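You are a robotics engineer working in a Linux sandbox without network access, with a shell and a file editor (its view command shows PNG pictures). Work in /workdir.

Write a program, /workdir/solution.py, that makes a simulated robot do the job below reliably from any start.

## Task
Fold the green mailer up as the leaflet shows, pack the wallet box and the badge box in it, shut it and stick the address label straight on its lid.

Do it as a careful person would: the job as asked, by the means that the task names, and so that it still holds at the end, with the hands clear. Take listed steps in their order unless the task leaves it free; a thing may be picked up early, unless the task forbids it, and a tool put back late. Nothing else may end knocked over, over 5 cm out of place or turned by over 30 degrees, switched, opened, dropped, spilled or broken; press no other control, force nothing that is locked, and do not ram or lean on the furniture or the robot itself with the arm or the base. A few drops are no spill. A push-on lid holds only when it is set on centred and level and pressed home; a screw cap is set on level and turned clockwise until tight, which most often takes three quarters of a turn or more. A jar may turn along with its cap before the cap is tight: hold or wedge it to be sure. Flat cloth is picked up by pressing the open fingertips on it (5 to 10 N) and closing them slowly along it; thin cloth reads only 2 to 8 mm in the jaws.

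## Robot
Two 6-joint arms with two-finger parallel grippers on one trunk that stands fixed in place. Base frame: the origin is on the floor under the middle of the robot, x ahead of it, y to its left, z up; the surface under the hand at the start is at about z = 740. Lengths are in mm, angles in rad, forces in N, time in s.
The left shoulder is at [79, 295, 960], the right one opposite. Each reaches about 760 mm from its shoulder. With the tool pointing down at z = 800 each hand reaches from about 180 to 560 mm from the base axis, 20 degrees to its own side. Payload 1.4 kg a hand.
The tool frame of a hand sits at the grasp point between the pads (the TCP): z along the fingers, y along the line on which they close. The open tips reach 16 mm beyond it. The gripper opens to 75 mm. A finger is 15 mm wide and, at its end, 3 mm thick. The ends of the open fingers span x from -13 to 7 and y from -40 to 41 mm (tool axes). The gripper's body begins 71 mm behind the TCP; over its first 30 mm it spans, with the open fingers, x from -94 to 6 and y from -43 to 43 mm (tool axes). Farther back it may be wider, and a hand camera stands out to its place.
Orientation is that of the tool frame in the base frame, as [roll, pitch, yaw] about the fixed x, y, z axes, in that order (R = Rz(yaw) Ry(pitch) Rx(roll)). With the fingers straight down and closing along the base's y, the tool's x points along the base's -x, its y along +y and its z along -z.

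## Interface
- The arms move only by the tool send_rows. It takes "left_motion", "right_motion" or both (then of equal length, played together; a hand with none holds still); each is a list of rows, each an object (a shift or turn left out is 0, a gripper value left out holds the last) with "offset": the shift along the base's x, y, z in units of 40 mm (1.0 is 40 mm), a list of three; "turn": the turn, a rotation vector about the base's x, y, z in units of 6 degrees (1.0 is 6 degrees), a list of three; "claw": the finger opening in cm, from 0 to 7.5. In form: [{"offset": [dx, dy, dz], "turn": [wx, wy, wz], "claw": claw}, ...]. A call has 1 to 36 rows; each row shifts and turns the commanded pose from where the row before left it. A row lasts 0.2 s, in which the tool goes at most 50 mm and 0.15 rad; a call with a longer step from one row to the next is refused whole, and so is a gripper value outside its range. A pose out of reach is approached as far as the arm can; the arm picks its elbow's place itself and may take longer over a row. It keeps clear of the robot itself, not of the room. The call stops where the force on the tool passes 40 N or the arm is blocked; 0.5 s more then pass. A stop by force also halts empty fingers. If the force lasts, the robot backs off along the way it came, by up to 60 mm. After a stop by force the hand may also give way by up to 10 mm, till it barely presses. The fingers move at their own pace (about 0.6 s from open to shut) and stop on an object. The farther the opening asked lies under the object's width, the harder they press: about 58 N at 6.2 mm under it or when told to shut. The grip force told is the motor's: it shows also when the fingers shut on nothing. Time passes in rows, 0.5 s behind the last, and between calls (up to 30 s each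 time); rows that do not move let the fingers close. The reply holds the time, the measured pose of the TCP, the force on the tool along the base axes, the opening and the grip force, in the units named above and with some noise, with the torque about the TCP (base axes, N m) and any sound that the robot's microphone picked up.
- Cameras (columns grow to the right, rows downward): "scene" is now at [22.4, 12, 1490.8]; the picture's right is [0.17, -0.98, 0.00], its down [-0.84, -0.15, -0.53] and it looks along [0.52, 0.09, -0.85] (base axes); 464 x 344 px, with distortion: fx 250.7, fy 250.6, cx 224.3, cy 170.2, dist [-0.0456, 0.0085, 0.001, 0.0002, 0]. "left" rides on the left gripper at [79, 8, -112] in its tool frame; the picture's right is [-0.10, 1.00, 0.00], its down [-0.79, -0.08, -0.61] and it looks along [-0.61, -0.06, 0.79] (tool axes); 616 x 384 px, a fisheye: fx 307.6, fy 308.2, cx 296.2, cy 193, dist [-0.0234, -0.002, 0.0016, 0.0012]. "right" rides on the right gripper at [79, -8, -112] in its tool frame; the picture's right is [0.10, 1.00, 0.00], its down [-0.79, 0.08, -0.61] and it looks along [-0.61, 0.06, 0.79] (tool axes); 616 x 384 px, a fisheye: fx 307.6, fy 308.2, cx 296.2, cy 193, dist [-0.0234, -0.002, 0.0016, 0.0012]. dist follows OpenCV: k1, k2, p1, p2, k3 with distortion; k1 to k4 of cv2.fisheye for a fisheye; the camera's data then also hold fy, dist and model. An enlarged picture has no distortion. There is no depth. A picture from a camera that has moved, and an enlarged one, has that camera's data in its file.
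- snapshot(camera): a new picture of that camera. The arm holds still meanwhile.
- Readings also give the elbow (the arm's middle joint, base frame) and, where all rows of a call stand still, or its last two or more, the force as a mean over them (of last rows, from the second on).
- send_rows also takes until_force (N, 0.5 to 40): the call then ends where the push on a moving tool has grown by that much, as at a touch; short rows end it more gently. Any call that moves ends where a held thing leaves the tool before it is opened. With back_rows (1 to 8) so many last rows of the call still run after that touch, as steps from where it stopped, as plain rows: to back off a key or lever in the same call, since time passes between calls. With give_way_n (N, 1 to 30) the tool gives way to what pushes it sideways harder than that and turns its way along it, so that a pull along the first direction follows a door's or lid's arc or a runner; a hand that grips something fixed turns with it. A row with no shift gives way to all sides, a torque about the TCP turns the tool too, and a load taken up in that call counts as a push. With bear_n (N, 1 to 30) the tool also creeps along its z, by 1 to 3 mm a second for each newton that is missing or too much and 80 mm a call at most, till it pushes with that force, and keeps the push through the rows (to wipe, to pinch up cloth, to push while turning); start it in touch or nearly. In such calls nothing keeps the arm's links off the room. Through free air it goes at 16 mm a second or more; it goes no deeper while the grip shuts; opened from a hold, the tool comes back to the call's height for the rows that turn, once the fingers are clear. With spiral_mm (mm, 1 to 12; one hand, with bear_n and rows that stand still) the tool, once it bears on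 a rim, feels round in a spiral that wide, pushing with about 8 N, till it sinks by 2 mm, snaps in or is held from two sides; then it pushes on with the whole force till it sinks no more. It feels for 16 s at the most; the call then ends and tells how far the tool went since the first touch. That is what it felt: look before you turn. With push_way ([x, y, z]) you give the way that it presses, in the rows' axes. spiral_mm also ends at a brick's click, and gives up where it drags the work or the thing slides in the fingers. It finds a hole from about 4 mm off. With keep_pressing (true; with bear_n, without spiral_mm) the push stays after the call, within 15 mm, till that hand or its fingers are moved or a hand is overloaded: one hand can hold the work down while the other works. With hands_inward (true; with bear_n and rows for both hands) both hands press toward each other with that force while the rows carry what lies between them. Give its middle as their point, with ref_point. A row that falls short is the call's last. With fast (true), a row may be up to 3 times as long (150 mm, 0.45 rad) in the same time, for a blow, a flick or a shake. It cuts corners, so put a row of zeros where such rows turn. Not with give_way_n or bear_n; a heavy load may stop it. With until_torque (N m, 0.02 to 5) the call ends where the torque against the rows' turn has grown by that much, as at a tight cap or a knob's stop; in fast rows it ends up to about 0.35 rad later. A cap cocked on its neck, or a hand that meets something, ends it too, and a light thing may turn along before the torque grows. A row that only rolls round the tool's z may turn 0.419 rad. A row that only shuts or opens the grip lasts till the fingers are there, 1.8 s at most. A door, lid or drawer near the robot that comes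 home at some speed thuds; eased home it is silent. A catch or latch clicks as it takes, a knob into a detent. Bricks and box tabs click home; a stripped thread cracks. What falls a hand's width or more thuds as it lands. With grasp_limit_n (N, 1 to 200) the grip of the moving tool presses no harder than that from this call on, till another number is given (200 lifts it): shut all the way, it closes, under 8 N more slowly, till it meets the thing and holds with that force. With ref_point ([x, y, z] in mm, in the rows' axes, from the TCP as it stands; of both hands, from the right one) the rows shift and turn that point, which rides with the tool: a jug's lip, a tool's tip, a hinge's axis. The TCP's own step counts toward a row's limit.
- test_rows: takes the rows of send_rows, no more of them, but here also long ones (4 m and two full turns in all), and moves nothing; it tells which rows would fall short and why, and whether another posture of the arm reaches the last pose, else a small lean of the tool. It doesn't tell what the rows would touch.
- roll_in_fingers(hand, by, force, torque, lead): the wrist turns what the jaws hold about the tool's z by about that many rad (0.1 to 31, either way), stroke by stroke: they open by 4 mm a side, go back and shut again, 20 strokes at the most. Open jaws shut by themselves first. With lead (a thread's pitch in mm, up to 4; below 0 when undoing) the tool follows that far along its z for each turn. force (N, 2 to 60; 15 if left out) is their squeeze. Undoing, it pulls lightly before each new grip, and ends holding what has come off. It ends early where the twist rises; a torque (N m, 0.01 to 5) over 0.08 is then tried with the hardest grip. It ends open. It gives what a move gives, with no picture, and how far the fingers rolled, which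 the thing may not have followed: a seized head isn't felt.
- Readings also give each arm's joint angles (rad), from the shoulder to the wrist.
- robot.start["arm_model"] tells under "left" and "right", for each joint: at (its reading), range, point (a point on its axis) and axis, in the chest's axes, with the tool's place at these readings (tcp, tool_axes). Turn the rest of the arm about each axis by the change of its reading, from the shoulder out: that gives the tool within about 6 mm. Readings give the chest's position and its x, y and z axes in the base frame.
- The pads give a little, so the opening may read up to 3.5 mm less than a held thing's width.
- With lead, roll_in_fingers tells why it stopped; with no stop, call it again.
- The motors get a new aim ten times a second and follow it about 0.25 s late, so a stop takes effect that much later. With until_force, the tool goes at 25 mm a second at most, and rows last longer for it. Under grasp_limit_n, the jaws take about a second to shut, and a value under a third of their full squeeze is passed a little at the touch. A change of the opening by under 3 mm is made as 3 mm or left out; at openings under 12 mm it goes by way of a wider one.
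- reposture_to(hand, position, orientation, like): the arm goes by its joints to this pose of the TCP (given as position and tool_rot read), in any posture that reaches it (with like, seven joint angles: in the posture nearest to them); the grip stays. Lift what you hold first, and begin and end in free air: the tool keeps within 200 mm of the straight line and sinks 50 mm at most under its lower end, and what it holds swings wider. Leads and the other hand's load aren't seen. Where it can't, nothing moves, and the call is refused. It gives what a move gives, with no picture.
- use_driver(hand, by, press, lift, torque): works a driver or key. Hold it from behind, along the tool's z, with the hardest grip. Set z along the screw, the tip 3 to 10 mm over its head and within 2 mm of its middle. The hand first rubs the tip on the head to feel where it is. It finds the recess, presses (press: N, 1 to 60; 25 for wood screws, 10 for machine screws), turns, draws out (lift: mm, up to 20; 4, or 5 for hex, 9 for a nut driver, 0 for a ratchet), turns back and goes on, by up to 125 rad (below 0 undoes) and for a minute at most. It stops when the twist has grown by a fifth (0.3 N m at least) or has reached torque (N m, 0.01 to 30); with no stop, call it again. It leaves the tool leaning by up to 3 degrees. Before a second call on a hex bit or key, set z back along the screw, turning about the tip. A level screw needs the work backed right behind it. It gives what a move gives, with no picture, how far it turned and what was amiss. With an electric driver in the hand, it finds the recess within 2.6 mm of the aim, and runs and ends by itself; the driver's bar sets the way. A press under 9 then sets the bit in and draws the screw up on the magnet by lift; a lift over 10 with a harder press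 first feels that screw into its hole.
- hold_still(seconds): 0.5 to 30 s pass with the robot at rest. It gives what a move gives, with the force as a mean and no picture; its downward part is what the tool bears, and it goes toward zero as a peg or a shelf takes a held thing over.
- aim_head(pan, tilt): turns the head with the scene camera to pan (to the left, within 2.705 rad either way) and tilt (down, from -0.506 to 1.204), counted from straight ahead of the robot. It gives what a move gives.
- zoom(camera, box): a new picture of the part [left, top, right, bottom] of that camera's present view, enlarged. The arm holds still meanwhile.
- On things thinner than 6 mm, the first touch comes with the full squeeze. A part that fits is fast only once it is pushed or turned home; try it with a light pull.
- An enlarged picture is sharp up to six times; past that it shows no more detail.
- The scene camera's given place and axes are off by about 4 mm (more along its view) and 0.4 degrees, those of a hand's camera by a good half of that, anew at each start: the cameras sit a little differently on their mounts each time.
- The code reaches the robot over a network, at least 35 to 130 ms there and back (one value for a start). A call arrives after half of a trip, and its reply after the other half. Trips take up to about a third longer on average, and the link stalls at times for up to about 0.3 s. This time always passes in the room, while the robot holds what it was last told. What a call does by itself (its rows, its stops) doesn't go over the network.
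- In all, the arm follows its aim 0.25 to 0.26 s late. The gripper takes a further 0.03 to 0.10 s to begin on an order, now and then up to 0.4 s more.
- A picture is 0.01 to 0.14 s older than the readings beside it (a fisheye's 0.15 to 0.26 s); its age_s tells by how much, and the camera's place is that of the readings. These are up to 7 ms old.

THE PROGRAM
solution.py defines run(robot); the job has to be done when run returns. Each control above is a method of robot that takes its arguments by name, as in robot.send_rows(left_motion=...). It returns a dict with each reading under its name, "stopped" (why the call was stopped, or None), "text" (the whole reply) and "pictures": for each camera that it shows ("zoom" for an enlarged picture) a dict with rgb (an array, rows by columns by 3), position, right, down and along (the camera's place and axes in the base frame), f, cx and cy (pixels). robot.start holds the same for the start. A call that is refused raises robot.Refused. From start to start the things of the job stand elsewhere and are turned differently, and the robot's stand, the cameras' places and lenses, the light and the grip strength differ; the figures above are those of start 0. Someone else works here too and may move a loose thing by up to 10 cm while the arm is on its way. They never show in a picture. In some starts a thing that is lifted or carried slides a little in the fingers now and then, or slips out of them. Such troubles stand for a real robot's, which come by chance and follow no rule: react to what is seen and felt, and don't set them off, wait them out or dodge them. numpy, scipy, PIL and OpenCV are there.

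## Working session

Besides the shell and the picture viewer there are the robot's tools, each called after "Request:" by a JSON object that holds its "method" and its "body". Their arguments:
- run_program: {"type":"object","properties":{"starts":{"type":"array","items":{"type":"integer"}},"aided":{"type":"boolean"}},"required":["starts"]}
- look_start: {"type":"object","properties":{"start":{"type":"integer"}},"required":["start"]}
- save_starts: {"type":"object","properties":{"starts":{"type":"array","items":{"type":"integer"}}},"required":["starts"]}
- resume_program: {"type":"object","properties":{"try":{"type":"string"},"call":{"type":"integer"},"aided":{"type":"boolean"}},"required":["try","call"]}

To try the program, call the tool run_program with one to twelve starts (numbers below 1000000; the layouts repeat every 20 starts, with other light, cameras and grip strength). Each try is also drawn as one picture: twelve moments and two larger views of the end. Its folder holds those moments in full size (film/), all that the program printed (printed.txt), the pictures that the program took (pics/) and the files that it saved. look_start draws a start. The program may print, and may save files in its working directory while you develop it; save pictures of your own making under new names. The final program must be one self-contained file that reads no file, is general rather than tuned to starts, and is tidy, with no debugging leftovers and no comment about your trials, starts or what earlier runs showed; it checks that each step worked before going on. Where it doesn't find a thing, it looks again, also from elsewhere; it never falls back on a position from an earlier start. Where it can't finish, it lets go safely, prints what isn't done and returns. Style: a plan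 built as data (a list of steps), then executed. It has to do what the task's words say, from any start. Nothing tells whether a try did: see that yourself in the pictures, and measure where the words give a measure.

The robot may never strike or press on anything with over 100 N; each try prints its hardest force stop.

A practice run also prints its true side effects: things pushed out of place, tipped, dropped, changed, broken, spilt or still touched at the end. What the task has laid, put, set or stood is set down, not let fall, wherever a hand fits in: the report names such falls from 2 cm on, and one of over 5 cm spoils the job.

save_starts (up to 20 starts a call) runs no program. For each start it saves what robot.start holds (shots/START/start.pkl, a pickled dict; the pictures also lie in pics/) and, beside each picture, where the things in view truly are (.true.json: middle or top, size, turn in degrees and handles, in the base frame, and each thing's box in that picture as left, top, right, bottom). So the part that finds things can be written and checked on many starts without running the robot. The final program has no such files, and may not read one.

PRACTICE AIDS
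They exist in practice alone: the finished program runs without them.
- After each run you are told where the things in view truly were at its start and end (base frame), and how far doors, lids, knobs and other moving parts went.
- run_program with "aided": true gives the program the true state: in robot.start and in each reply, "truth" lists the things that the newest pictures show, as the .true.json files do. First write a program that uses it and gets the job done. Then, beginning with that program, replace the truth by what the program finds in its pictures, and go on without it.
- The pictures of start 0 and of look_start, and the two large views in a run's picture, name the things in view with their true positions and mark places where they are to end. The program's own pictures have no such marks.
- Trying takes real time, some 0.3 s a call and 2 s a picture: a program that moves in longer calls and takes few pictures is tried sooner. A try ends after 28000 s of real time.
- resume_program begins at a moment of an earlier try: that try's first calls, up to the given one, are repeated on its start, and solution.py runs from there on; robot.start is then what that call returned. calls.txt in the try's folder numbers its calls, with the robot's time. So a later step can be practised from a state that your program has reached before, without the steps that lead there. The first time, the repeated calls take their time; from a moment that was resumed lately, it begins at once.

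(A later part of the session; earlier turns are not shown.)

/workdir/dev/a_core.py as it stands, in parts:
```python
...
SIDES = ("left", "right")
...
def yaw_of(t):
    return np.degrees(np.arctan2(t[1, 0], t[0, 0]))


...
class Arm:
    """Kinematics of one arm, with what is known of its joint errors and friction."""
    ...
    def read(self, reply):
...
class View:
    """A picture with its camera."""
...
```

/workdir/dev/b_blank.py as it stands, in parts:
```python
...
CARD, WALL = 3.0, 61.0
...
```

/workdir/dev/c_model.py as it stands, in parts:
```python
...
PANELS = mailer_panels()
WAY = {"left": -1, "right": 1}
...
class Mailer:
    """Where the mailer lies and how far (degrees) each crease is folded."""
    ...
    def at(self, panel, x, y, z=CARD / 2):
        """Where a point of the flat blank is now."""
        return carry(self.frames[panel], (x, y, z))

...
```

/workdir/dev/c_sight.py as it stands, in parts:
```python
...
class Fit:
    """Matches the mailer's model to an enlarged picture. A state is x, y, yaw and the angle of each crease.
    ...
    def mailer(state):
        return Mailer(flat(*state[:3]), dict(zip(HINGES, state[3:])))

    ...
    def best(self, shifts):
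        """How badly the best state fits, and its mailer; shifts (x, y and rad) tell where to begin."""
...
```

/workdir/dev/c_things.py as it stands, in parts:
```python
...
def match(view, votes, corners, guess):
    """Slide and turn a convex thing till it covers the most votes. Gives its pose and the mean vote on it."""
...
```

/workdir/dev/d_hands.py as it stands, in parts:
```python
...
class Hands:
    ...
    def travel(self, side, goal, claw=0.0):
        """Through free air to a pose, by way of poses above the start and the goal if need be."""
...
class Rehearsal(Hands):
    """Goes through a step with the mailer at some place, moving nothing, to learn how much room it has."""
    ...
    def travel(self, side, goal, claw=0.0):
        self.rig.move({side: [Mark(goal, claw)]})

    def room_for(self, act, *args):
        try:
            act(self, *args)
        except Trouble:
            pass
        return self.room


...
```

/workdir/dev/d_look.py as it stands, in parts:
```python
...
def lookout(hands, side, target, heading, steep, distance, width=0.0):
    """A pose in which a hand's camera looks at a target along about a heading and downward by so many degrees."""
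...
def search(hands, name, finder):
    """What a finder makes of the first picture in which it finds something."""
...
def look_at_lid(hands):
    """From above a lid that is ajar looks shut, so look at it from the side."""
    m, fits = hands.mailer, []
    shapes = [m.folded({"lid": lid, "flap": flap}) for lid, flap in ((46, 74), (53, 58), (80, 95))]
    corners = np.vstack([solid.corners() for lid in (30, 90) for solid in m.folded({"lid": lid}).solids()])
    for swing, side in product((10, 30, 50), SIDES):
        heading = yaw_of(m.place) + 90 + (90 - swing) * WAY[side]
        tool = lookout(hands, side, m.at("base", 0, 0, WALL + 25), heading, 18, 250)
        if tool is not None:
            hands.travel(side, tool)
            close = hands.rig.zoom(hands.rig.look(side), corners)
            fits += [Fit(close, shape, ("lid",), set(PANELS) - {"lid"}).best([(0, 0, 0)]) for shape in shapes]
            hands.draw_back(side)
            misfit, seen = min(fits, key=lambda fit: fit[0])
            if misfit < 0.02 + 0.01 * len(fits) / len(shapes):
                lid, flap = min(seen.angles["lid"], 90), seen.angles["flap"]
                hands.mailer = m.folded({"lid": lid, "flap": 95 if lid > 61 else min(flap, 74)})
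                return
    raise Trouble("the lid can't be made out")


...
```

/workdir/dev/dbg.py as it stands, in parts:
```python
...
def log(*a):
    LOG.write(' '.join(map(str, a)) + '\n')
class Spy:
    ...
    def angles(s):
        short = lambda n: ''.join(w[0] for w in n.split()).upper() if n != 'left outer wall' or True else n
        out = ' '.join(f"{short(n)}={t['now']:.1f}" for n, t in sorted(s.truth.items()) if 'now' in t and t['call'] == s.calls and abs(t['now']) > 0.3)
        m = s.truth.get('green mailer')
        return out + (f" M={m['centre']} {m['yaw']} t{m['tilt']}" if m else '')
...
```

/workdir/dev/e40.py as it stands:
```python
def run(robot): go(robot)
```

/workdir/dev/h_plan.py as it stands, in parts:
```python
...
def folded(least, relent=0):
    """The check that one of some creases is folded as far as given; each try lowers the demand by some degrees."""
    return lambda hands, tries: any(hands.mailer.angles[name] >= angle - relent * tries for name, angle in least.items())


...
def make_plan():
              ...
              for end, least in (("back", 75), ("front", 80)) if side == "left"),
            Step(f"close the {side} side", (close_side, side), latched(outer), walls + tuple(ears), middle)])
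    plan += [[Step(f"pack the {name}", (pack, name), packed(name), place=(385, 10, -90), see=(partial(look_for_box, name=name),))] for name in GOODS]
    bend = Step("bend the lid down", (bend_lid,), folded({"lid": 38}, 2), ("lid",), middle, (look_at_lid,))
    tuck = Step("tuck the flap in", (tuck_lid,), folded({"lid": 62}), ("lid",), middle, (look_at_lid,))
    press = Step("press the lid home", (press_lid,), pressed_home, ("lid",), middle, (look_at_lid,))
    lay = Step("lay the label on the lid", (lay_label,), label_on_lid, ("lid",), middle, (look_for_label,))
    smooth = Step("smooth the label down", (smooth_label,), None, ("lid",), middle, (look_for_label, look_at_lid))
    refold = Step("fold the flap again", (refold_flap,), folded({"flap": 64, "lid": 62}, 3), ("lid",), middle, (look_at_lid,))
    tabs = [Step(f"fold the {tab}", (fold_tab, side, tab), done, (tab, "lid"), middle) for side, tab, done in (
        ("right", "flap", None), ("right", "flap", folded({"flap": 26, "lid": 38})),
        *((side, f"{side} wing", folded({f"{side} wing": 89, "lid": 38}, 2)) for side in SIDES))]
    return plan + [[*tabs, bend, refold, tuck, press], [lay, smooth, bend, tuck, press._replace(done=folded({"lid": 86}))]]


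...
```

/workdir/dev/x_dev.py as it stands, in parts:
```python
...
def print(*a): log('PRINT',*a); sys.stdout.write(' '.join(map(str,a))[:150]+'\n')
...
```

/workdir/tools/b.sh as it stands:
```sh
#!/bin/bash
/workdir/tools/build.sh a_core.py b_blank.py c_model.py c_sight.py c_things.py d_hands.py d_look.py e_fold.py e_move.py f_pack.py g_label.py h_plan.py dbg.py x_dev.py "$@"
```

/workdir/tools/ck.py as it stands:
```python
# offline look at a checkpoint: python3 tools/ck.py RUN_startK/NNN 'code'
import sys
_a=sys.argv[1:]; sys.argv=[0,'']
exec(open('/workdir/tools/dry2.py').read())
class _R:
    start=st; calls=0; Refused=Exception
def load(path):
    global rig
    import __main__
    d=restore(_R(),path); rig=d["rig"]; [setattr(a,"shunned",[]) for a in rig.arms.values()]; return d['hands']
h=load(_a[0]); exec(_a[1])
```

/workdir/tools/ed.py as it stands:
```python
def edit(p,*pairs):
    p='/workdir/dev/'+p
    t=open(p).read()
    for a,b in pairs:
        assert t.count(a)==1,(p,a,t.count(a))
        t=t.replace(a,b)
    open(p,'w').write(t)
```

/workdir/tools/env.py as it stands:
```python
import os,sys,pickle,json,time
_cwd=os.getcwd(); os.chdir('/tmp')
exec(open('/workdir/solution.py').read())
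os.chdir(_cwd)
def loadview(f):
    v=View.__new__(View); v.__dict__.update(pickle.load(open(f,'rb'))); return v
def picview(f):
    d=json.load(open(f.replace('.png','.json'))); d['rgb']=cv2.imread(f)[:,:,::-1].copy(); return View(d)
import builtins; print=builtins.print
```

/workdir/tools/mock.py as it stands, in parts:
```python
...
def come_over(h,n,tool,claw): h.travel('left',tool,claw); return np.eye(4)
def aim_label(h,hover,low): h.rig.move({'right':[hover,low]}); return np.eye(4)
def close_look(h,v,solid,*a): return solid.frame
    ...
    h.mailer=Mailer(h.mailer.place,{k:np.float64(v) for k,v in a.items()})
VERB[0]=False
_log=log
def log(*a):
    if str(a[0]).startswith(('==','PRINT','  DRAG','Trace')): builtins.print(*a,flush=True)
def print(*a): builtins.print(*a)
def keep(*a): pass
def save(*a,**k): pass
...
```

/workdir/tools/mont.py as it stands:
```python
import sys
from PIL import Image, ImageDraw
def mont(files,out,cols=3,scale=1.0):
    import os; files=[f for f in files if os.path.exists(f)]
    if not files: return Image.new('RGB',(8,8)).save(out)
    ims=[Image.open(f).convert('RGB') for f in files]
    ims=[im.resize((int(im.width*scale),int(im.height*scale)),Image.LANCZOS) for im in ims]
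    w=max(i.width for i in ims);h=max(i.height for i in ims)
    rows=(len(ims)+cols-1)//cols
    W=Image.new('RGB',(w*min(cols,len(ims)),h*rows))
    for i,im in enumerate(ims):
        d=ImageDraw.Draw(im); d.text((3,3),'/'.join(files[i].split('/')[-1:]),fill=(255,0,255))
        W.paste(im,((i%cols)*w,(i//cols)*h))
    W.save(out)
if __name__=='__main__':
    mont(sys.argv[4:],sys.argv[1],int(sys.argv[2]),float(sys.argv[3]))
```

```bash
cd /workdir; sed -i 's/def aim_label(h,hover,low): /def aim_label(h,hover,low,hanging): /' tools/mock.py; tail -n +61 tools/mock.py; python3 - <<'E'
t=open('/workdir/tools/mock.py').read()
if '_miss' not in t:
    t=t.replace("VERB[0]=False\n","VERB[0]=False\n_miss=Arm.miss\nArm.miss=lambda a:_miss(a)*(0 if sys._getframe(1).f_code.co_name in('tuck_lid','fold_tab') and rng.random()<.7 else 1)\ndef look_at_lid(h):\n    if 44<h.mailer.angles['lid']<60 and rng.random()<.6: h.mailer=h.mailer.folded({'lid':53,'flap':58})\n")
    open('/workdir/tools/mock.py','w').write(t)
E
nproc; cd /tmp; (python3 /workdir/tools/mock.py 3 1 0.0005 > /tmp/mk1.txt 2>&1 & python3 /workdir/tools/mock.py 10 2 0.0005 > /tmp/mk2.txt 2>&1; wait); tail -n 22 /tmp/mk1.txt /tmp/mk2.txt | cut -c1-160
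```

```text
def print(*a): builtins.print(*a)
def keep(*a): pass
def save(*a,**k): pass
go(Fake())
2
==> /tmp/mk1.txt <==
== 120 fold the left back ear in t0 cpu48
  DRAG to [350.  30.] -75
== 144 fold the right front ear in t0 cpu60
== 154 fold the right back ear in t0 cpu63
== 164 crease the left inner wall t0 cpu68
  DRAG to [410.  10.] -90
== 196 close the left side t0 cpu73
== 214 crease the right inner wall t0 cpu95
== 231 close the right side t0 cpu96
== 241 pack the wallet box t0 cpu98
== 248 pack the badge box t0 cpu98
== 255 fold the flap t0 cpu99
== 274 fold the left wing t0 cpu99
== 293 fold the right wing t0 cpu101
  DRAG to [365.  30.] -75
== 314 bend the lid down t0 cpu105
== 330 tuck the flap in t0 cpu107
== 368 press the lid home t0 cpu110
== 373 lay the label on the lid t0 cpu110
== 385 smooth the label down t0 cpu113
  DRAG to [410.  10.] -90
DONE

==> /tmp/mk2.txt <==
== 102 fold the left front ear in t0 cpu21
== 113 fold the left back ear in t0 cpu24
== 123 fold the right front ear in t0 cpu27
== 132 fold the right back ear in t0 cpu30
  DRAG to [395.  10.] -90
== 154 crease the left inner wall t0 cpu38
== 171 close the left side t0 cpu39
== 187 crease the right inner wall t0 cpu65
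== 204 close the right side t0 cpu66
  DRAG to [410.  10.] -90
== 217 pack the wallet box t0 cpu74
== 224 pack the badge box t0 cpu75
== 231 fold the flap t0 cpu76
== 249 fold the left wing t0 cpu77
== 269 fold the right wing t0 cpu79
== 289 bend the lid down t0 cpu80
== 305 tuck the flap in t0 cpu83
== 343 press the lid home t0 cpu87
== 348 lay the label on the lid t0 cpu87
== 360 smooth the label down t0 cpu90
  DRAG to [395.  70.] -105
DONE
```

```bash
cd /workdir; cat > /tmp/w3.py <<'E'
import re,glob
for d in sorted(glob.glob('/workdir/runs/112_start*')):
    c=re.findall(r'== (\d+) tuck the flap',open(d+'/log.txt').read())
    if not c: continue
    h=load(d.split('runs/')[1]+f'/{int(c[0]):03d}'); r=Rehearsal(h,h.mailer.place).room_for(tuck_lid); a=dict(h.mailer.angles)
    h.mailer=h.mailer.folded({'lid':53,'flap':58})
    print(d[-3:],round(a['lid']),round(a['flap']),h.mailer.place[:2,3].round(),'tuck',round(r,2),'tuck58',round(Rehearsal(h,h.mailer.place).room_for(tuck_lid),2),'refold',round(Rehearsal(h,h.mailer.place).room_for(refold_flap),2),flush=True)
E
python3 tools/ck.py 112_start611/500 "$(cat /tmp/w3.py)"
```

```text
602 52 58 [415.   3.] tuck 0.9 tuck58 0.9 refold 0.9
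603 60 74 [334. -69.] tuck 0.9 tuck58 0.9 refold 0.9
604 50 58 [388.  62.] tuck 0.9 tuck58 0.9 refold 0.9
605 55 58 [397. 104.] tuck 0.9 tuck58 0.9 refold 0.9
606 48 74 [428. -67.] tuck 0.9 tuck58 0.9 refold 0.9
607 49 74 [390.   5.] tuck 0.9 tuck58 0.9 refold 0.9
608 48 74 [369.  29.] tuck 0.9 tuck58 0.9 refold 0.9
610 46 74 [415.  11.] tuck 0.9 tuck58 0.9 refold 0.9
611 49 74 [400.   3.] tuck 0.9 tuck58 0.9 refold 0.9
615 50 74 [393.  66.] tuck 0.9 tuck58 0.9 refold 0.9
```

```bash
cd /workdir; for k in 602 603 604 605 610 615; do grep -hE '^LID' runs/112_start$k/log.txt | head -2 | cut -c1-170; done; python3 tools/mont.py /tmp/m.png 3 0.8 $(for k in 602 603 604 605 610 615; do ls runs/112_start$k/*LID.png | head -1; done)
```

```text
LID L=52(45) F=58(71) [415.   3.] -93 [416.0, -1.0, 741.0] -93.0 fit 29,28,43
LID L=45 F=74 [416.   3.] -93 [417.0, -1.0, 741.0] -93.0 fit 25,25,40
LID F=74(27) [334. -69.] -111 [339.0, -68.0, 741.0] -111.0 fit 44,43,25
LID L=48(54) F=58(33) [338. -73.] -109 [342.0, -71.0, 741.0] -109.0 fit 39,27,38
LID L=50(43) F=58(74) [388.  62.] -75 [394.0, 59.0, 741.0] -75.0 fit 17,12,31
LID L=45 F=74 [384.  60.] -76 [389.0, 57.0, 741.0] -76.0 fit 15,19,24
LID  [399. 105.] -82 [399.0, 102.0, 741.0] -82.0 fit 14,16,14
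LID L=55(50) F=58(69) [397. 104.] -82 [399.0, 101.0, 741.0] -83.0 fit 24,18,27
LID L=46 [415.  11.] -93 [412.0, 10.0, 741.0] -93.0 fit 16,27,32
LID L=45(42) [410.  11.] -92 [407.0, 10.0, 741.0] -92.0 fit 16,28,37
LID F=74(66) [393.  66.] -105 [400.0, 68.0, 741.0] -105.0 fit 22,20,18
LID  [391.  70.] -106 [398.0, 71.0, 741.0] -106.0 fit 17,27,19
```

View /tmp/m.png

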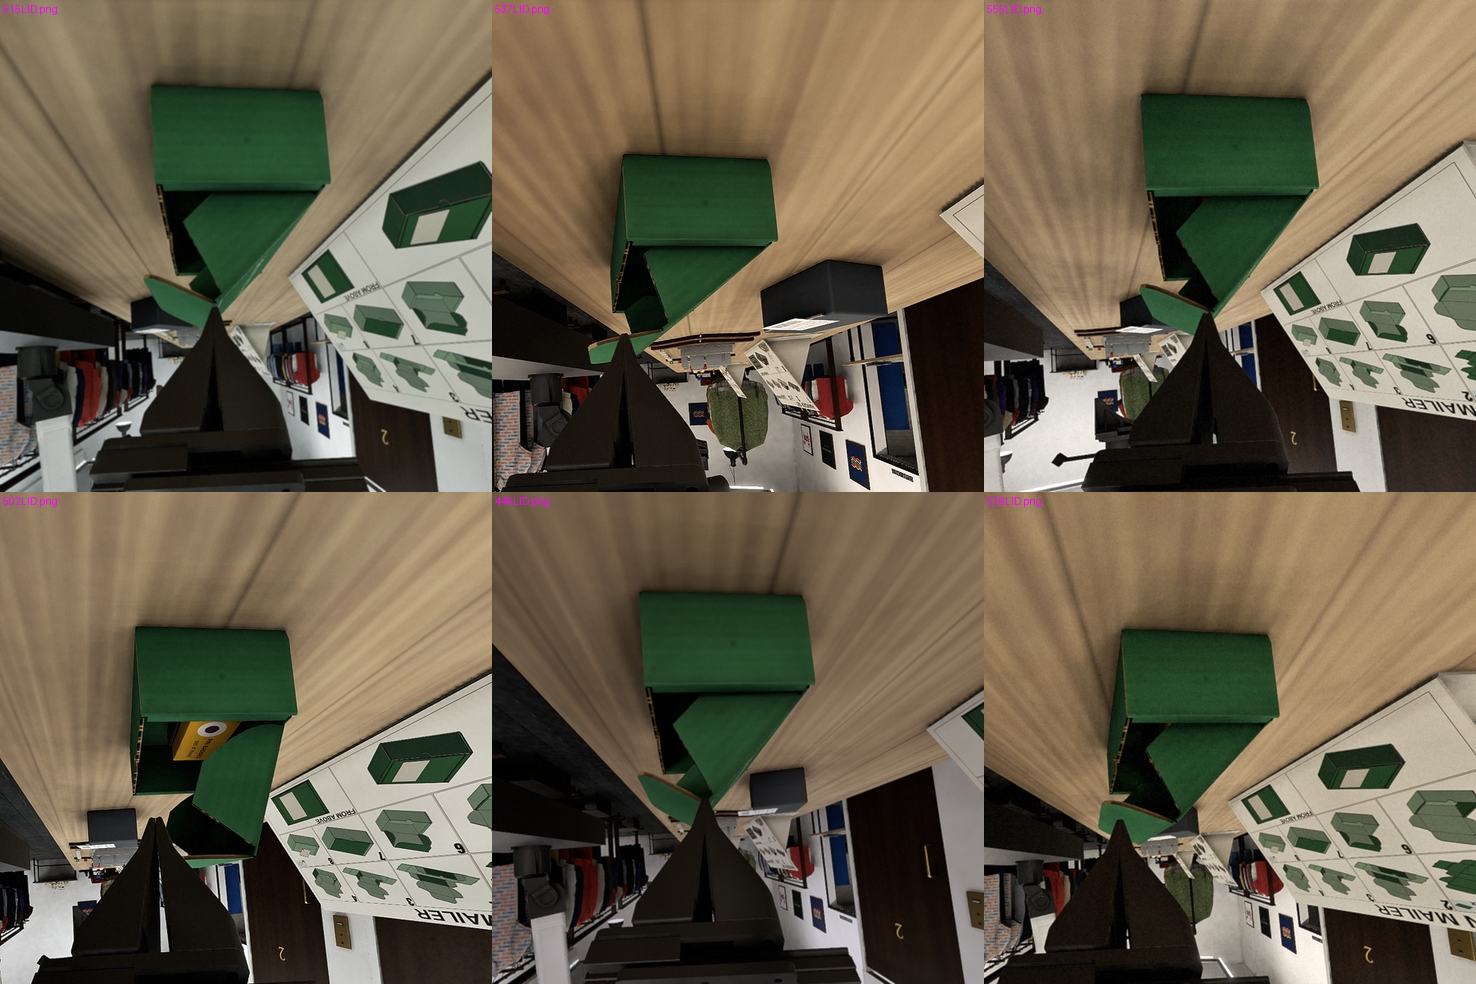

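```bash
cd /workdir; cat > tools/lid.py <<'E'
# refit saved side views: python3 tools/lid.py PART RUNS
import sys
_b=sys.argv[1:]; sys.argv=[0,'']
exec(open('/workdir/tools/dry2.py').read())
import glob,pickle,re
cases=[]
for run in _b[1:]:
  for d in sorted(glob.glob(f'/workdir/runs/{run}_start*')):
    S={}; files=sorted(glob.glob(d+'/*LID.view')); k=0; last=None
    for l in open(d+'/log.txt'):
        if re.match(r'\d+ \w+ [lr] ',l):
            for a,v in re.findall(r'(\w+)=(-?\d+)',l): S[a]=int(v)
        if l.startswith('LID') and k<len(files):
            for a,b,v in re.findall(r'\b([LF])=(\d+)\((\d+)\)',l): S['L' if a=='L' else 'TF']=int(v)
            if not re.search(r'\bL=\d+\(',l) and (m:=re.search(r'\bL=(\d+) ',l)): S['L']=int(m[1])
            cases.append((files[k],S.get('L'),S.get('TF'),l[3:30])); k+=1
seen={}
for f,L,F,l in cases[int(_b[0])::2]:
    key=(f[-22:-12],L//15); seen[key]=seen.get(key,0)+1
    if seen[key]>1: continue
    D=pickle.load(open(f,'rb')); v=View.__new__(View); v.__dict__.update(D); m=Mailer(*D['mailer']); out=[]
    for free,starts in ((("lid",),((46,74),(53,58),(80,95))),(("lid","flap"),((46,74),(80,95)))):
        fits=[Fit(v,m.folded({"lid":a,"flap":b}),free,set(PANELS)-set(free)).best([(0,0,0)]) for a,b in starts]
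        e,s=min(fits,key=lambda f:f[0]); out.append(f"{s.angles['lid']:.0f}/{s.angles['flap']:.0f} e{e*1000:.0f}")
    print(f[-19:-8],'true',L,F,'|',' | '.join(out),flush=True)
E
(python3 tools/lid.py 0 111 112 > /tmp/l0.txt & python3 tools/lid.py 1 111 112 > /tmp/l1.txt; wait); sort /tmp/l0.txt /tmp/l1.txt | cut -c1-100
```

```text
Still running in the background as job /tmp/bash_jobs.1000/ffb0c7a9e2c3 (pid 22278).
```

```bash
sort /tmp/l0.txt /tmp/l1.txt | cut -c1-100
```

```text
tart500/540 true 49 76 | 50/74 e16 | 49/74 e15
tart500/566 true 90 88 | 99/74 e16 | 96/78 e17
tart500/576 true 90 88 | 102/95 e17 | 96/78 e17
tart501/491 true 46 79 | 49/74 e15 | 48/77 e14
tart501/524 true 90 89 | 110/58 e12 | 96/78 e12
tart501/534 true 90 88 | 99/74 e12 | 93/95 e12
tart502/590 true 48 68 | 51/58 e18 | 49/65 e16
tart502/628 true 45 69 | 50/58 e17 | 47/67 e14
tart504/634 true 36 79 | 41/74 e28 | 41/75 e28
tart504/672 true 90 88 | 104/74 e21 | 98/95 e21
tart504/682 true 90 88 | 112/58 e23 | 99/74 e23
tart505/528 true 18 72 | 22/74 e27 | 22/72 e27
tart505/547 true 51 65 | 55/58 e26 | 54/61 e25
tart505/579 true 50 58 | 55/58 e27 | 58/49 e27
tart506/509 true 47 74 | 46/74 e15 | 48/70 e14
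tart506/549 true 53 60 | 55/58 e16 | 56/56 e15
tart510/445 true 45 78 | 46/74 e12 | 46/75 e12
tart510/471 true 90 88 | 102/95 e9 | 102/95 e9
tart510/481 true 90 88 | 102/95 e10 | 102/95 e10
tart511/485 true 48 73 | 47/74 e19 | 48/72 e18
tart511/524 true 53 60 | 56/58 e29 | 55/60 e28
tart511/635 true 90 88 | 99/74 e15 | 96/77 e14
tart511/645 true 90 88 | 110/58 e16 | 105/95 e16
tart513/553 true 44 77 | 48/74 e13 | 49/73 e13
tart513/580 true 90 88 | 90/95 e19 | 90/95 e19
tart513/590 true 90 88 | 99/74 e18 | 93/81 e18
tart514/517 true 44 76 | 48/74 e9 | 48/72 e7
tart514/542 true 90 88 | 110/58 e10 | 99/75 e10
tart514/552 true 90 88 | 99/74 e12 | 96/78 e12
tart516/444 true 45 77 | 49/74 e31 | 48/77 e30
tart516/473 true 90 88 | 108/95 e29 | 108/95 e29
tart516/483 true 90 88 | 99/74 e30 | 99/95 e30
tart518/516 true 45 78 | 49/74 e11 | 49/75 e9
tart518/550 true 90 88 | 109/58 e10 | 108/75 e10
tart518/560 true 90 88 | 93/95 e10 | 96/78 e10
tart602/515 true 45 71 | 52/58 e30 | 49/67 e26
tart602/551 true 45 71 | 51/58 e27 | 48/68 e25
tart602/582 true 90 88 | 100/74 e25 | 97/88 e25
tart602/592 true 91 88 | 96/95 e24 | 96/78 e23
tart603/537 true 53 27 | 59/95 e25 | 58/18 e14
tart603/570 true 54 33 | 48/58 e28 | 56/29 e13
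tart604/555 true 43 74 | 49/58 e14 | 46/66 e13
tart604/592 true 45 73 | 46/58 e17 | 46/68 e12
tart604/669 true 44 73 | 48/58 e15 | 45/69 e11
tart605/502 true 18 74 | 22/74 e14 | 22/76 e14
tart605/519 true 50 69 | 55/58 e18 | 54/63 e17
tart605/557 true 51 74 | 50/74 e15 | 51/72 e13
tart605/590 true 90 88 | 99/74 e17 | 102/75 e17
tart605/600 true 90 88 | 111/58 e18 | 96/78 e18
tart606/477 true 48 76 | 48/74 e17 | 49/72 e16
tart606/518 true 90 88 | 109/58 e9 | 108/75 e9
tart606/528 true 91 88 | 110/58 e10 | 93/81 e10
tart607/480 true 49 77 | 49/74 e14 | 49/74 e14
tart607/514 true 90 88 | 99/74 e10 | 98/77 e10
tart607/524 true 90 88 | 93/95 e10 | 93/95 e10
tart608/484 true 48 73 | 52/58 e21 | 49/68 e12
tart608/517 true 90 88 | 105/74 e14 | 105/75 e15
tart608/527 true 90 88 | 95/95 e15 | 95/95 e15
tart610/446 true 46 76 | 46/74 e19 | 46/74 e18
tart610/483 true 42 76 | 45/74 e20 | 45/74 e20
tart610/523 true 44 76 | 44/74 e17 | 44/73 e16
tart611/452 true 45 78 | 49/74 e20 | 48/76 e20
tart611/490 true 90 88 | 111/58 e16 | 98/75 e17
tart611/500 true 90 88 | 111/58 e18 | 97/82 e18
tart615/568 true 44 72 | 48/74 e17 | 48/72 e17
```

```bash
cd /workdir; python3 - <<'E'
import sys; sys.path.insert(0,'/workdir/tools')
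from ed import edit
edit('d_look.py',
('''    shapes = [m.folded({"lid": lid, "flap": flap}) for lid, flap in ((46, 74), (53, 58), (80, 95))]
''','''    shapes, loose = [m.folded({"lid": lid, "flap": flap}) for lid, flap in ((46, 74), (80, 95))], {"lid", "flap"}
'''),
('''heading, 18, 250)
        if tool is not None:
            hands.travel(side, tool)
''','''heading, 18, 250, 75)
        if tool is not None:
            hands.travel(side, tool, 75)
'''),
('''Fit(close, shape, ("lid",), set(PANELS) - {"lid"})''','''Fit(close, shape, loose, set(PANELS) - loose)'''),
('''                lid, flap = min(seen.angles["lid"], 90), seen.angles["flap"]
                hands.mailer = m.folded({"lid": lid, "flap": 95 if lid > 61 else min(flap, 74)})
''','''                lid, flap = seen.angles["lid"], np.clip(seen.angles["flap"] + 3, 25, 76)
                tucked = lid > (62 if flap > 60 else 68)
                hands.mailer = m.folded({"lid": min(lid, 90), "flap": 95} if tucked else {"lid": min(lid, 55), "flap": flap})
'''))
edit('h_plan.py',('folded({"flap": 64, "lid": 62}, 3)','folded({"flap": 60, "lid": 62}, 2)'))
E
tools/b.sh e40.py; cat > /tmp/w4.py <<'E'
import re,glob
for d in sorted(glob.glob('/workdir/runs/11[12]_start*')):
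    c=re.findall(r'== (\d+) tuck the flap',open(d+'/log.txt').read())
    if not c: continue
    h=load(d.split('runs/')[1]+f'/{int(c[0]):03d}'); m=h.mailer; out=[]
    for w in (0,75):
        out.append(''.join('.x'[lookout(h, side, m.at("base", 0, 0, WALL + 25), yaw_of(m.place) + 90 + (90 - swing) * WAY[side], 18, 250, w) is not None] for swing, side in product((10, 30, 50), SIDES)))
    print(d[-3:],*out,end=' | ')
E
python3 tools/ck.py 112_start611/500 "$(cat /tmp/w4.py)"
```

```text
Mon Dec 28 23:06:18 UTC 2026
500 xxxxxx xxxxxx | 501 xxxxxx xxxxxx | 502 xxxxxx xxxxxx | 504 xxxxxx xxxxxx | 505 xxxxxx xxxxxx | 506 xxxxxx xxxxxx | 510 xxxxxx xxxxxx | 511 xxxxxx xxxxxx | 513 xxxxxx xxxxxx | 514 xxxxxx xxxxxx | 516 xxxxxx xxxxxx | 518 xxxxxx xxxxxx | 602 xxxxxx xxxxxx | 603 xxxxxx xxxxxx | 604 xxxxxx xxxxxx | 605 xxxxxx xxxxxx | 606 xxxxxx xxxxxx | 607 xxxxxx xxxxxx | 608 xxxxxx xxxxxx | 610 xxxxxx xxxxxx | 611 xxxxxx xxxxxx | 615 xxxxxx xxxxxx | 
```

Request:
{"method": "run_program", "body": {"starts": [700,701,702,703,704,705,709,710,711,712,715,719], "aided": true}}

```text
start 700: the program ran to its end; ended at 2422 s after 659 calls; force stops 0; side effects: none; picture: runs/113_start700/film.png
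truly, at the start (base frame, mm): green mailer middle [420.0, 78.0, 741.0], turned -69.0 degrees; wallet box middle [583.0, 266.0, 751.0], turned -171.0 degrees; green mailer inside top [424.0, 80.0, 743.0], turned -69.0 degrees; badge box middle [429.0, 450.0, 748.0], turned -175.0 degrees; address label middle [433.0, -249.0, 815.0], turned -88.0 degrees; green mailer front wall middle [345.0, 49.0, 741.0], turned to 0.0 degrees (shut 90.0, open 0.0); green mailer right front ear middle [382.0, -46.0, 741.0], turned to -0.0 degrees (shut 90.0, open 0.0); green mailer left inner wall middle [356.0, 244.0, 741.0], turned to -0.0 degrees (shut 90.0, open 0.0); green mailer left wall top middle [367.0, 214.0, 741.0], turned to -0.0 degrees (shut 90.0, open 0.0); green mailer left outer wall middle [379.0, 184.0, 741.0], turned to 0.0 degrees (shut 90.0, open 0.0); green mailer left front ear middle [309.0, 145.0, 741.0], turned to -0.0 degrees (shut 90.0, open 0.0); green mailer left back ear middle [457.0, 202.0, 741.0], turned to 0.0 degrees (shut 90.0, open 0.0); green mailer right outer wall middle [460.0, -27.0, 741.0], turned to -0.0 degrees (shut 90.0, open 0.0); green mailer right wall top middle [472.0, -58.0, 741.0], turned to -0.0 degrees (shut 90.0, open 0.0); green mailer right inner wall middle [484.0, -88.0, 741.0], turned to -0.0 degrees (shut 90.0, open 0.0); green mailer left lid wing middle [536.0, 223.0, 741.0], turned to -0.0 degrees (shut 90.0, open 0.0)
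truly, at the end (base frame, mm): address label middle [405.0, -23.0, 800.0], turned -100.0 degrees; label feeder middle [473.0, -247.0, 777.0], turned -88.0 degrees; hanger bar middle [475.0, -696.0, 746.0], turned 180.0 degrees; green mailer right wall top middle [402.0, -81.0, 800.0], turned to 94.4 degrees (shut 90.0, open 0.0); green mailer left wall top middle [424.0, 78.0, 800.0], turned to 93.9 degrees (shut 90.0, open 0.0); green mailer right front ear middle [373.0, -77.0, 770.0], turned to 89.4 degrees (shut 90.0, open 0.0)
truly, parts that move: green mailer front wall turns from 90 (shut) to 0 (open) degrees: 0 at the start, 0 to 140 on the way, 89.3 at the end; green mailer right front ear turns from 90 (shut) to 0 (open) degrees: -0 at the start, -20.6 to 142.8 on the way, 89.4 at the end; green mailer left inner wall turns from 90 (shut) to 0 (open) degrees: -0 at the start, -0.9 to 106.4 on the way, 85.4 at the end; green mailer left wall top turns from 90 (shut) to 0 (open) degrees: -0 at the start, -0.5 to 97.9 on the way, 93.9 at the end; green mailer left outer wall turns from 90 (shut) to 0 (open) degrees: 0 at the start, -2.9 to 91.9 on the way, 89.5 at the end; green mailer left front ear turns from 90 (shut) to 0 (open) degrees: -0 at the start, -11.6 to 129.2 on the way, 89.4 at the end; green mailer left back ear turns from 90 (shut) to 0 (open) degrees: 0 at the start, -5.1 to 130.1 on the way, 89.5 at the end; green mailer right outer wall turns from 90 (shut) to 0 (open) degrees: -0 at the start, -4 to 90.2 on the way, 89.6 at the end
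DONE

start 701: the program ran to its end; ended at 2478 s after 635 calls; force stops 0; side effects: none; picture: runs/113_start701/film.png
truly, at the start (base frame, mm): green mailer middle [314.0, 115.0, 741.0], turned -77.0 degrees; wallet box middle [412.0, 325.0, 749.0], turned 123.0 degrees; green mailer inside top [318.0, 116.0, 743.0], turned -77.0 degrees; badge box middle [558.0, 371.0, 748.0], turned -84.0 degrees; address label middle [452.0, -255.0, 815.0], turned -61.0 degrees; green mailer left inner wall middle [273.0, 288.0, 741.0], turned to -0.0 degrees (shut 90.0, open 0.0); green mailer right front ear middle [261.0, -3.0, 741.0], turned to -0.0 degrees (shut 90.0, open 0.0); green mailer left wall top middle [280.0, 257.0, 741.0], turned to -0.0 degrees (shut 90.0, open 0.0); green mailer left outer wall middle [288.0, 225.0, 741.0], turned to -0.0 degrees (shut 90.0, open 0.0); green mailer right outer wall middle [340.0, 5.0, 741.0], turned to -0.0 degrees (shut 90.0, open 0.0); green mailer right wall top middle [348.0, -27.0, 741.0], turned to -0.0 degrees (shut 90.0, open 0.0); green mailer right inner wall middle [356.0, -58.0, 741.0], turned to -0.0 degrees (shut 90.0, open 0.0); green mailer left front ear middle [213.0, 196.0, 741.0], turned to -0.0 degrees (shut 90.0, open 0.0); green mailer left back ear middle [368.0, 233.0, 741.0], turned to 0.0 degrees (shut 90.0, open 0.0); green mailer front wall middle [236.0, 97.0, 741.0], turned to 0.0 degrees (shut 90.0, open 0.0); green mailer right back ear middle [415.0, 34.0, 741.0], turned to 0.0 degrees (shut 90.0, open 0.0)
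truly, at the end (base frame, mm): address label middle [419.0, -19.0, 801.0], turned -102.0 degrees; hanger bar middle [375.0, -696.0, 746.0], turned 180.0 degrees; label feeder middle [487.0, -235.0, 777.0], turned -61.0 degrees; green mailer left wall top middle [432.0, 81.0, 800.0], turned to 94.5 degrees (shut 90.0, open 0.0); green mailer right wall top middle [412.0, -78.0, 800.0], turned to 94.3 degrees (shut 90.0, open 0.0)
truly, parts that move: green mailer left inner wall turns from 90 (shut) to 0 (open) degrees: -0 at the start, -0.9 to 105.6 on the way, 84.8 at the end; green mailer right front ear turns from 90 (shut) to 0 (open) degrees: -0 at the start, -9.4 to 150.8 on the way, 89.4 at the end; green mailer left wall top turns from 90 (shut) to 0 (open) degrees: -0 at the start, -0.5 to 98.3 on the way, 94.5 at the end; green mailer left outer wall turns from 90 (shut) to 0 (open) degrees: -0 at the start, -0.6 to 95 on the way, 89.6 at the end; green mailer right outer wall turns from 90 (shut) to 0 (open) degrees: -0 at the start, -0.8 to 90.2 on the way, 89.6 at the end; green mailer right wall top turns from 90 (shut) to 0 (open) degrees: -0 at the start, -0.3 to 98.9 on the way, 94.3 at the end; green mailer right inner wall turns from 90 (shut) to 0 (open) degrees: -0 at the start, -0.7 to 98.7 on the way, 85 at the end; green mailer left front ear turns from 90 (shut) to 0 (open) degrees: -0 at the start, -17.1 to 132.7 on the way, 89.4 at the end
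DONE

start 702: the program ran to its end; ended at 2528 s after 715 calls; force stops 0; side effects: none; picture: runs/113_start702/film.png
truly, at the start (base frame, mm): green mailer middle [255.0, -146.0, 741.0], turned -81.0 degrees; wallet box middle [357.0, 123.0, 749.0], turned 59.0 degrees; green mailer inside top [259.0, -146.0, 743.0], turned -81.0 degrees; badge box middle [496.0, 209.0, 748.0], turned -73.0 degrees; address label middle [243.0, -499.0, 815.0], turned -51.0 degrees; green mailer left inner wall middle [226.0, 29.0, 741.0], turned to -0.0 degrees (shut 90.0, open 0.0); green mailer left wall top middle [231.0, -2.0, 741.0], turned to -0.0 degrees (shut 90.0, open 0.0); green mailer right wall top middle [278.0, -290.0, 741.0], turned to -0.0 degrees (shut 90.0, open 0.0); green mailer right back ear middle [350.0, -234.0, 741.0], turned to 0.0 degrees (shut 90.0, open 0.0); green mailer right inner wall middle [283.0, -322.0, 741.0], turned to -0.0 degrees (shut 90.0, open 0.0); green mailer left back ear middle [317.0, -32.0, 741.0], turned to 0.0 degrees (shut 90.0, open 0.0); green mailer right outer wall middle [273.0, -258.0, 741.0], turned to -0.0 degrees (shut 90.0, open 0.0); green mailer left outer wall middle [236.0, -35.0, 741.0], turned to -0.0 degrees (shut 90.0, open 0.0); green mailer right lid wing middle [428.0, -212.0, 741.0], turned to 0.0 degrees (shut 90.0, open 0.0); green mailer left lid wing middle [398.0, -28.0, 741.0], turned to 0.0 degrees (shut 90.0, open 0.0); green mailer left front ear middle [160.0, -58.0, 741.0], turned to -0.0 degrees (shut 90.0, open 0.0)
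truly, at the end (base frame, mm): address label middle [448.0, 23.0, 800.0], turned -79.0 degrees; label feeder middle [274.0, -473.0, 777.0], turned -51.0 degrees; green mailer left wall top middle [439.0, 123.0, 800.0], turned to 94.0 degrees (shut 90.0, open 0.0); green mailer left outer wall middle [438.0, 126.0, 771.0], turned to 89.5 degrees (shut 90.0, open 0.0); green mailer left inner wall middle [439.0, 119.0, 771.0], turned to 85.3 degrees (shut 90.0, open 0.0); green mailer left lid wing middle [441.0, 113.0, 777.0], turned to 94.7 degrees (shut 90.0, open 0.0)
truly, parts that move: green mailer left inner wall turns from 90 (shut) to 0 (open) degrees: -0 at the start, -0.5 to 103.8 on the way, 85.3 at the end; green mailer left wall top turns from 90 (shut) to 0 (open) degrees: -0 at the start, -0.8 to 97.9 on the way, 94 at the end; green mailer right wall top turns from 90 (shut) to 0 (open) degrees: -0 at the start, -0.5 to 98.8 on the way, 94.1 at the end; green mailer right back ear turns from 90 (shut) to 0 (open) degrees: 0 at the start, -6.1 to 145.2 on the way, 89.5 at the end; green mailer right inner wall turns from 90 (shut) to 0 (open) degrees: -0 at the start, -0.1 to 107.9 on the way, 85.2 at the end; green mailer left back ear turns from 90 (shut) to 0 (open) degrees: 0 at the start, -6.1 to 132.6 on the way, 89.5 at the end; green mailer right outer wall turns from 90 (shut) to 0 (open) degrees: -0 at the start, -3.7 to 90.4 on the way, 89.6 at the end; green mailer left outer wall turns from 90 (shut) to 0 (open) degrees: -0 at the start, -4.3 to 91.8 on the way, 89.5 at the end
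DONE

start 703: the program ran to its end; ended at 2184 s after 523 calls; force stops 1, the hardest at 40 N; side effects: none; picture: runs/113_start703/film.png
truly, at the start (base frame, mm): green mailer middle [290.0, 157.0, 741.0], turned -114.0 degrees; wallet box middle [346.0, 336.0, 752.0], turned -107.0 degrees; green mailer inside top [294.0, 156.0, 743.0], turned -114.0 degrees; badge box middle [511.0, 352.0, 748.0], turned -122.0 degrees; address label middle [512.0, -269.0, 815.0], turned -122.0 degrees; green mailer right wall top middle [231.0, 24.0, 741.0], turned to 0.0 degrees (shut 90.0, open 0.0); green mailer right inner wall middle [219.0, -6.0, 741.0], turned to 0.0 degrees (shut 90.0, open 0.0); green mailer right back ear middle [322.0, 31.0, 741.0], turned to 0.0 degrees (shut 90.0, open 0.0); green mailer right outer wall middle [245.0, 54.0, 741.0], turned to 0.0 degrees (shut 90.0, open 0.0); green mailer right lid wing middle [400.0, 7.0, 741.0], turned to 0.0 degrees (shut 90.0, open 0.0); green mailer right front ear middle [176.0, 95.0, 742.0], turned to -0.0 degrees (shut 90.0, open 0.0); green mailer back wall middle [364.0, 125.0, 741.0], turned to -0.0 degrees (shut 90.0, open 0.0); green mailer lid middle [437.0, 93.0, 741.0], turned to -0.0 degrees (shut 90.0, open 0.0); green mailer left wall top middle [349.0, 291.0, 741.0], turned to -0.0 degrees (shut 90.0, open 0.0); green mailer left inner wall middle [361.0, 320.0, 741.0], turned to -0.0 degrees (shut 90.0, open 0.0); green mailer left front ear middle [258.0, 283.0, 742.0], turned to -0.0 degrees (shut 90.0, open 0.0)
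truly, at the end (base frame, mm): green mailer middle [484.0, 59.0, 741.0], turned -92.0 degrees; wallet box middle [340.0, 384.0, 749.0], turned -115.0 degrees; green mailer inside top [488.0, 59.0, 743.0], turned -92.0 degrees; badge box middle [503.0, 393.0, 748.0], turned -122.0 degrees; address label middle [512.0, -269.0, 815.0], turned -122.0 degrees; hanger bar middle [375.0, -696.0, 746.0], turned 180.0 degrees; label feeder middle [546.0, -291.0, 777.0], turned -122.0 degrees; green mailer left wall top middle [489.0, 179.0, 791.0], turned to 24.7 degrees (shut 90.0, open 0.0); green mailer left inner wall middle [488.0, 155.0, 808.0], turned to 75.6 degrees (shut 90.0, open 0.0); green mailer left front ear middle [452.0, 145.0, 773.0], turned to 78.2 degrees (shut 90.0, open 0.0); green mailer left outer wall middle [488.0, 160.0, 765.0], turned to 51.7 degrees (shut 90.0, open 0.0)
truly, parts that move: green mailer right wall top turns from 90 (shut) to 0 (open) degrees: 0 at the start, -0.4 to 0.1 on the way, 0 at the end; green mailer right inner wall turns from 90 (shut) to 0 (open) degrees: 0 at the start, 0 to 0.4 on the way, 0.2 at the end; green mailer right back ear turns from 90 (shut) to 0 (open) degrees: 0 at the start, 0 to 131.5 on the way, 74.2 at the end; green mailer right outer wall turns from 90 (shut) to 0 (open) degrees: 0 at the start, -0.2 to 8.2 on the way, 0.6 at the end; green mailer right lid wing turns from 90 (shut) to 0 (open) degrees: 0 at the start, -1 to 0 on the way, -0.8 at the end; green mailer right front ear turns from 90 (shut) to 0 (open) degrees: -0 at the start, -20 to 129.5 on the way, 57.3 at the end; green mailer back wall turns from 90 (shut) to 0 (open) degrees: -0 at the start, -0 to 92.7 on the way, 73.5 at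 the end; green mailer lid turns from 90 (shut) to 0 (open) degrees: -0 at the start, -3.4 to 8.1 on the way, -0.4 at the end
Trying to fold the left back ear in: a move was stopped in row 15 (left hand): the force on the tool passed its limit at 40 N (the readings are from a
STOPPED 4 tries to close the left side have failed

start 704: the program ran to its end; ended at 2876 s after 823 calls; force stops 1, the hardest at 40 N; side effects: none; picture: runs/113_start704/film.png
truly, at the start (base frame, mm): green mailer middle [284.0, 62.0, 742.0], turned -70.0 degrees; wallet box middle [232.0, 290.0, 751.0], turned -177.0 degrees; green mailer inside top [287.0, 64.0, 743.0], turned -70.0 degrees; badge box middle [345.0, 283.0, 748.0], turned -5.0 degrees; address label middle [368.0, -330.0, 815.0], turned -119.0 degrees; green mailer left back ear middle [323.0, 186.0, 741.0], turned to 0.0 degrees (shut 90.0, open 0.0); green mailer left inner wall middle [223.0, 229.0, 742.0], turned to -0.0 degrees (shut 90.0, open 0.0); green mailer left wall top middle [234.0, 199.0, 742.0], turned to -0.0 degrees (shut 90.0, open 0.0); green mailer right front ear middle [244.0, -61.0, 742.0], turned to -0.0 degrees (shut 90.0, open 0.0); green mailer right outer wall middle [322.0, -44.0, 742.0], turned to -0.0 degrees (shut 90.0, open 0.0); green mailer left outer wall middle [245.0, 169.0, 742.0], turned to 0.0 degrees (shut 90.0, open 0.0); green mailer left lid wing middle [402.0, 205.0, 741.0], turned to 0.0 degrees (shut 90.0, open 0.0); green mailer right wall top middle [334.0, -75.0, 742.0], turned to -0.0 degrees (shut 90.0, open 0.0); green mailer right inner wall middle [345.0, -105.0, 742.0], turned to -0.0 degrees (shut 90.0, open 0.0); green mailer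 front wall middle [208.0, 35.0, 742.0], turned to -0.0 degrees (shut 90.0, open 0.0); green mailer right back ear middle [394.0, -6.0, 741.0], turned to 0.0 degrees (shut 90.0, open 0.0)
truly, at the end (base frame, mm): address label middle [452.0, -27.0, 800.0], turned -108.0 degrees; label feeder middle [403.0, -350.0, 777.0], turned -119.0 degrees; hanger bar middle [375.0, -745.0, 746.0], turned -180.0 degrees; green mailer right wall top middle [435.0, -85.0, 800.0], turned to 94.6 degrees (shut 90.0, open 0.0)
truly, parts that move: green mailer left back ear turns from 90 (shut) to 0 (open) degrees: 0 at the start, 0 to 127.2 on the way, 89.5 at the end; green mailer left inner wall turns from 90 (shut) to 0 (open) degrees: -0 at the start, -1.1 to 109.8 on the way, 85.3 at the end; green mailer left wall top turns from 90 (shut) to 0 (open) degrees: -0 at the start, -0.6 to 98.5 on the way, 94 at the end; green mailer right front ear turns from 90 (shut) to 0 (open) degrees: -0 at the start, -29.5 to 145 on the way, 89.4 at the end; green mailer right outer wall turns from 90 (shut) to 0 (open) degrees: -0 at the start, -3.8 to 90.4 on the way, 89.6 at the end; green mailer left outer wall turns from 90 (shut) to 0 (open) degrees: 0 at the start, -0.4 to 94 on the way, 89.6 at the end; green mailer left lid wing turns from 90 (shut) to 0 (open) degrees: 0 at the start, -4.8 to 157.4 on the way, 94 at the end; green mailer right wall top turns from 90 (shut) to 0 (open) degrees: -0 at the start, -0.6 to 98.3 on the way, 94.6 at the end
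Trying to crease the front wall: a move was stopped in row 12 (right hand): the force on the tool passed its limit at 40 N (the readings are from afte
Trying to smooth the label down: a move was cut short, with the right hand out of reach, approached as far as the arm can: row 9 (row 9: the arm would
DONE

start 705: the program ran to its end; ended at 2456 s after 716 calls; force stops 0; side effects: none; picture: runs/113_start705/film.png
truly, at the start (base frame, mm): green mailer middle [334.0, 62.0, 741.0], turned -57.0 degrees; wallet box middle [323.0, 293.0, 749.0], turned 141.0 degrees; green mailer inside top [338.0, 64.0, 743.0], turned -57.0 degrees; badge box middle [627.0, 306.0, 748.0], turned -71.0 degrees; address label middle [329.0, -351.0, 815.0], turned -79.0 degrees; green mailer left back ear middle [346.0, 191.0, 741.0], turned to 0.0 degrees (shut 90.0, open 0.0); green mailer left wall top middle [256.0, 185.0, 741.0], turned to -0.0 degrees (shut 90.0, open 0.0); green mailer left inner wall middle [239.0, 212.0, 741.0], turned to -0.0 degrees (shut 90.0, open 0.0); green mailer left outer wall middle [274.0, 158.0, 741.0], turned to -0.0 degrees (shut 90.0, open 0.0); green mailer right front ear middle [322.0, -67.0, 741.0], turned to -0.0 degrees (shut 90.0, open 0.0); green mailer left lid wing middle [420.0, 227.0, 741.0], turned to 0.0 degrees (shut 90.0, open 0.0); green mailer front wall middle [266.0, 19.0, 741.0], turned to 0.0 degrees (shut 90.0, open 0.0); green mailer back wall middle [403.0, 106.0, 741.0], turned to -0.0 degrees (shut 90.0, open 0.0); green mailer right outer wall middle [395.0, -33.0, 741.0], turned to -0.0 degrees (shut 90.0, open 0.0); green mailer right wall top middle [413.0, -61.0, 741.0], turned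 to -0.0 degrees (shut 90.0, open 0.0); green mailer left front ear middle [212.0, 106.0, 741.0], turned to -0.0 degrees (shut 90.0, open 0.0)
truly, at the end (base frame, mm): green mailer middle [473.0, 113.0, 741.0], turned -84.0 degrees; badge box middle [488.0, 110.0, 769.0], turned -84.0 degrees; address label middle [329.0, -351.0, 815.0], turned -79.0 degrees; label feeder middle [369.0, -343.0, 777.0], turned -79.0 degrees; green mailer left wall top middle [464.0, 193.0, 800.0], turned to 92.3 degrees (shut 90.0, open 0.0); green mailer left lid wing middle [463.0, 182.0, 813.0], turned to 94.9 degrees (shut 90.0, open 0.0); green mailer left outer wall middle [464.0, 196.0, 771.0], turned to 89.5 degrees (shut 90.0, open 0.0); green mailer left inner wall middle [465.0, 189.0, 772.0], turned to 87.0 degrees (shut 90.0, open 0.0); green mailer tuck flap middle [420.0, 107.0, 849.0], turned to 59.3 degrees (shut 90.0, open 0.0); hanger bar middle [425.0, -746.0, 746.0], turned 180.0 degrees; green mailer lid middle [483.0, 114.0, 830.0], turned to 53.3 degrees (shut 90.0, open 0.0); green mailer front wall middle [422.0, 107.0, 771.0], turned to 90.6 degrees (shut 90.0, open 0.0)
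truly, parts that move: green mailer left back ear turns from 90 (shut) to 0 (open) degrees: 0 at the start, -6.6 to 129.7 on the way, 89.4 at the end; green mailer left wall top turns from 90 (shut) to 0 (open) degrees: -0 at the start, -0.4 to 95.7 on the way, 92.3 at the end; green mailer left inner wall turns from 90 (shut) to 0 (open) degrees: -0 at the start, -0.4 to 109.4 on the way, 87 at the end; green mailer left outer wall turns from 90 (shut) to 0 (open) degrees: -0 at the start, -0.3 to 92.4 on the way, 89.5 at the end; green mailer right front ear turns from 90 (shut) to 0 (open) degrees: -0 at the start, -0 to 146.9 on the way, 89.4 at the end; green mailer left lid wing turns from 90 (shut) to 0 (open) degrees: 0 at the start, -29.5 to 159 on the way, 94.9 at the end; green mailer front wall turns from 90 (shut) to 0 (open) degrees: 0 at the start, 0 to 133.8 on the way, 90.6 at the end; green mailer back wall turns from 90 (shut) to 0 (open) degrees: -0 at the start, -0 to 92.7 on the way, 90.8 at the end
Trying to bend the lid down: a wing stands on its side wall.
STOPPED 4 tries to tuck the flap in have failed

start 709: the program ran to its end; ended at 2553 s after 717 calls; force stops 0; side effects: none; picture: runs/113_start709/film.png
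truly, at the start (base frame, mm): green mailer middle [286.0, 32.0, 742.0], turned -118.0 degrees; wallet box middle [440.0, 195.0, 751.0], turned -117.0 degrees; green mailer inside top [290.0, 31.0, 743.0], turned -118.0 degrees; badge box middle [556.0, 253.0, 748.0], turned -90.0 degrees; address label middle [446.0, -307.0, 815.0], turned -52.0 degrees; green mailer right outer wall middle [233.0, -67.0, 742.0], turned to -0.0 degrees (shut 90.0, open 0.0); green mailer right wall top middle [217.0, -96.0, 742.0], turned to -0.0 degrees (shut 90.0, open 0.0); green mailer right back ear middle [308.0, -95.0, 741.0], turned to 0.0 degrees (shut 90.0, open 0.0); green mailer right inner wall middle [202.0, -124.0, 742.0], turned to -0.0 degrees (shut 90.0, open 0.0); green mailer right front ear middle [168.0, -20.0, 742.0], turned to -0.0 degrees (shut 90.0, open 0.0); green mailer back wall middle [358.0, -6.0, 741.0], turned to 0.0 degrees (shut 90.0, open 0.0); green mailer right lid wing middle [384.0, -126.0, 742.0], turned to 0.0 degrees (shut 90.0, open 0.0); green mailer front wall middle [215.0, 71.0, 742.0], turned to -0.0 degrees (shut 90.0, open 0.0); green mailer lid middle [428.0, -44.0, 742.0], turned to -0.0 degrees (shut 90.0, open 0.0); green mailer left back ear middle [405.0, 85.0, 741.0], turned to 0.0 degrees (shut 90.0, open 0.0); green mailer left outer wall middle [340.0, 132.0, 742.0], turned to 0.0 degrees (shut 90.0, open 0.0)
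truly, at the end (base frame, mm): address label middle [467.0, 48.0, 801.0], turned -110.0 degrees; label feeder middle [478.0, -282.0, 777.0], turned -52.0 degrees; hanger bar middle [375.0, -746.0, 746.0], turned 180.0 degrees; green mailer left wall top middle [500.0, 143.0, 800.0], turned to 93.9 degrees (shut 90.0, open 0.0); green mailer left outer wall middle [501.0, 147.0, 771.0], turned to 89.5 degrees (shut 90.0, open 0.0); green mailer left inner wall middle [499.0, 140.0, 771.0], turned to 85.4 degrees (shut 90.0, open 0.0); green mailer left lid wing middle [499.0, 133.0, 777.0], turned to 95.3 degrees (shut 90.0, open 0.0)
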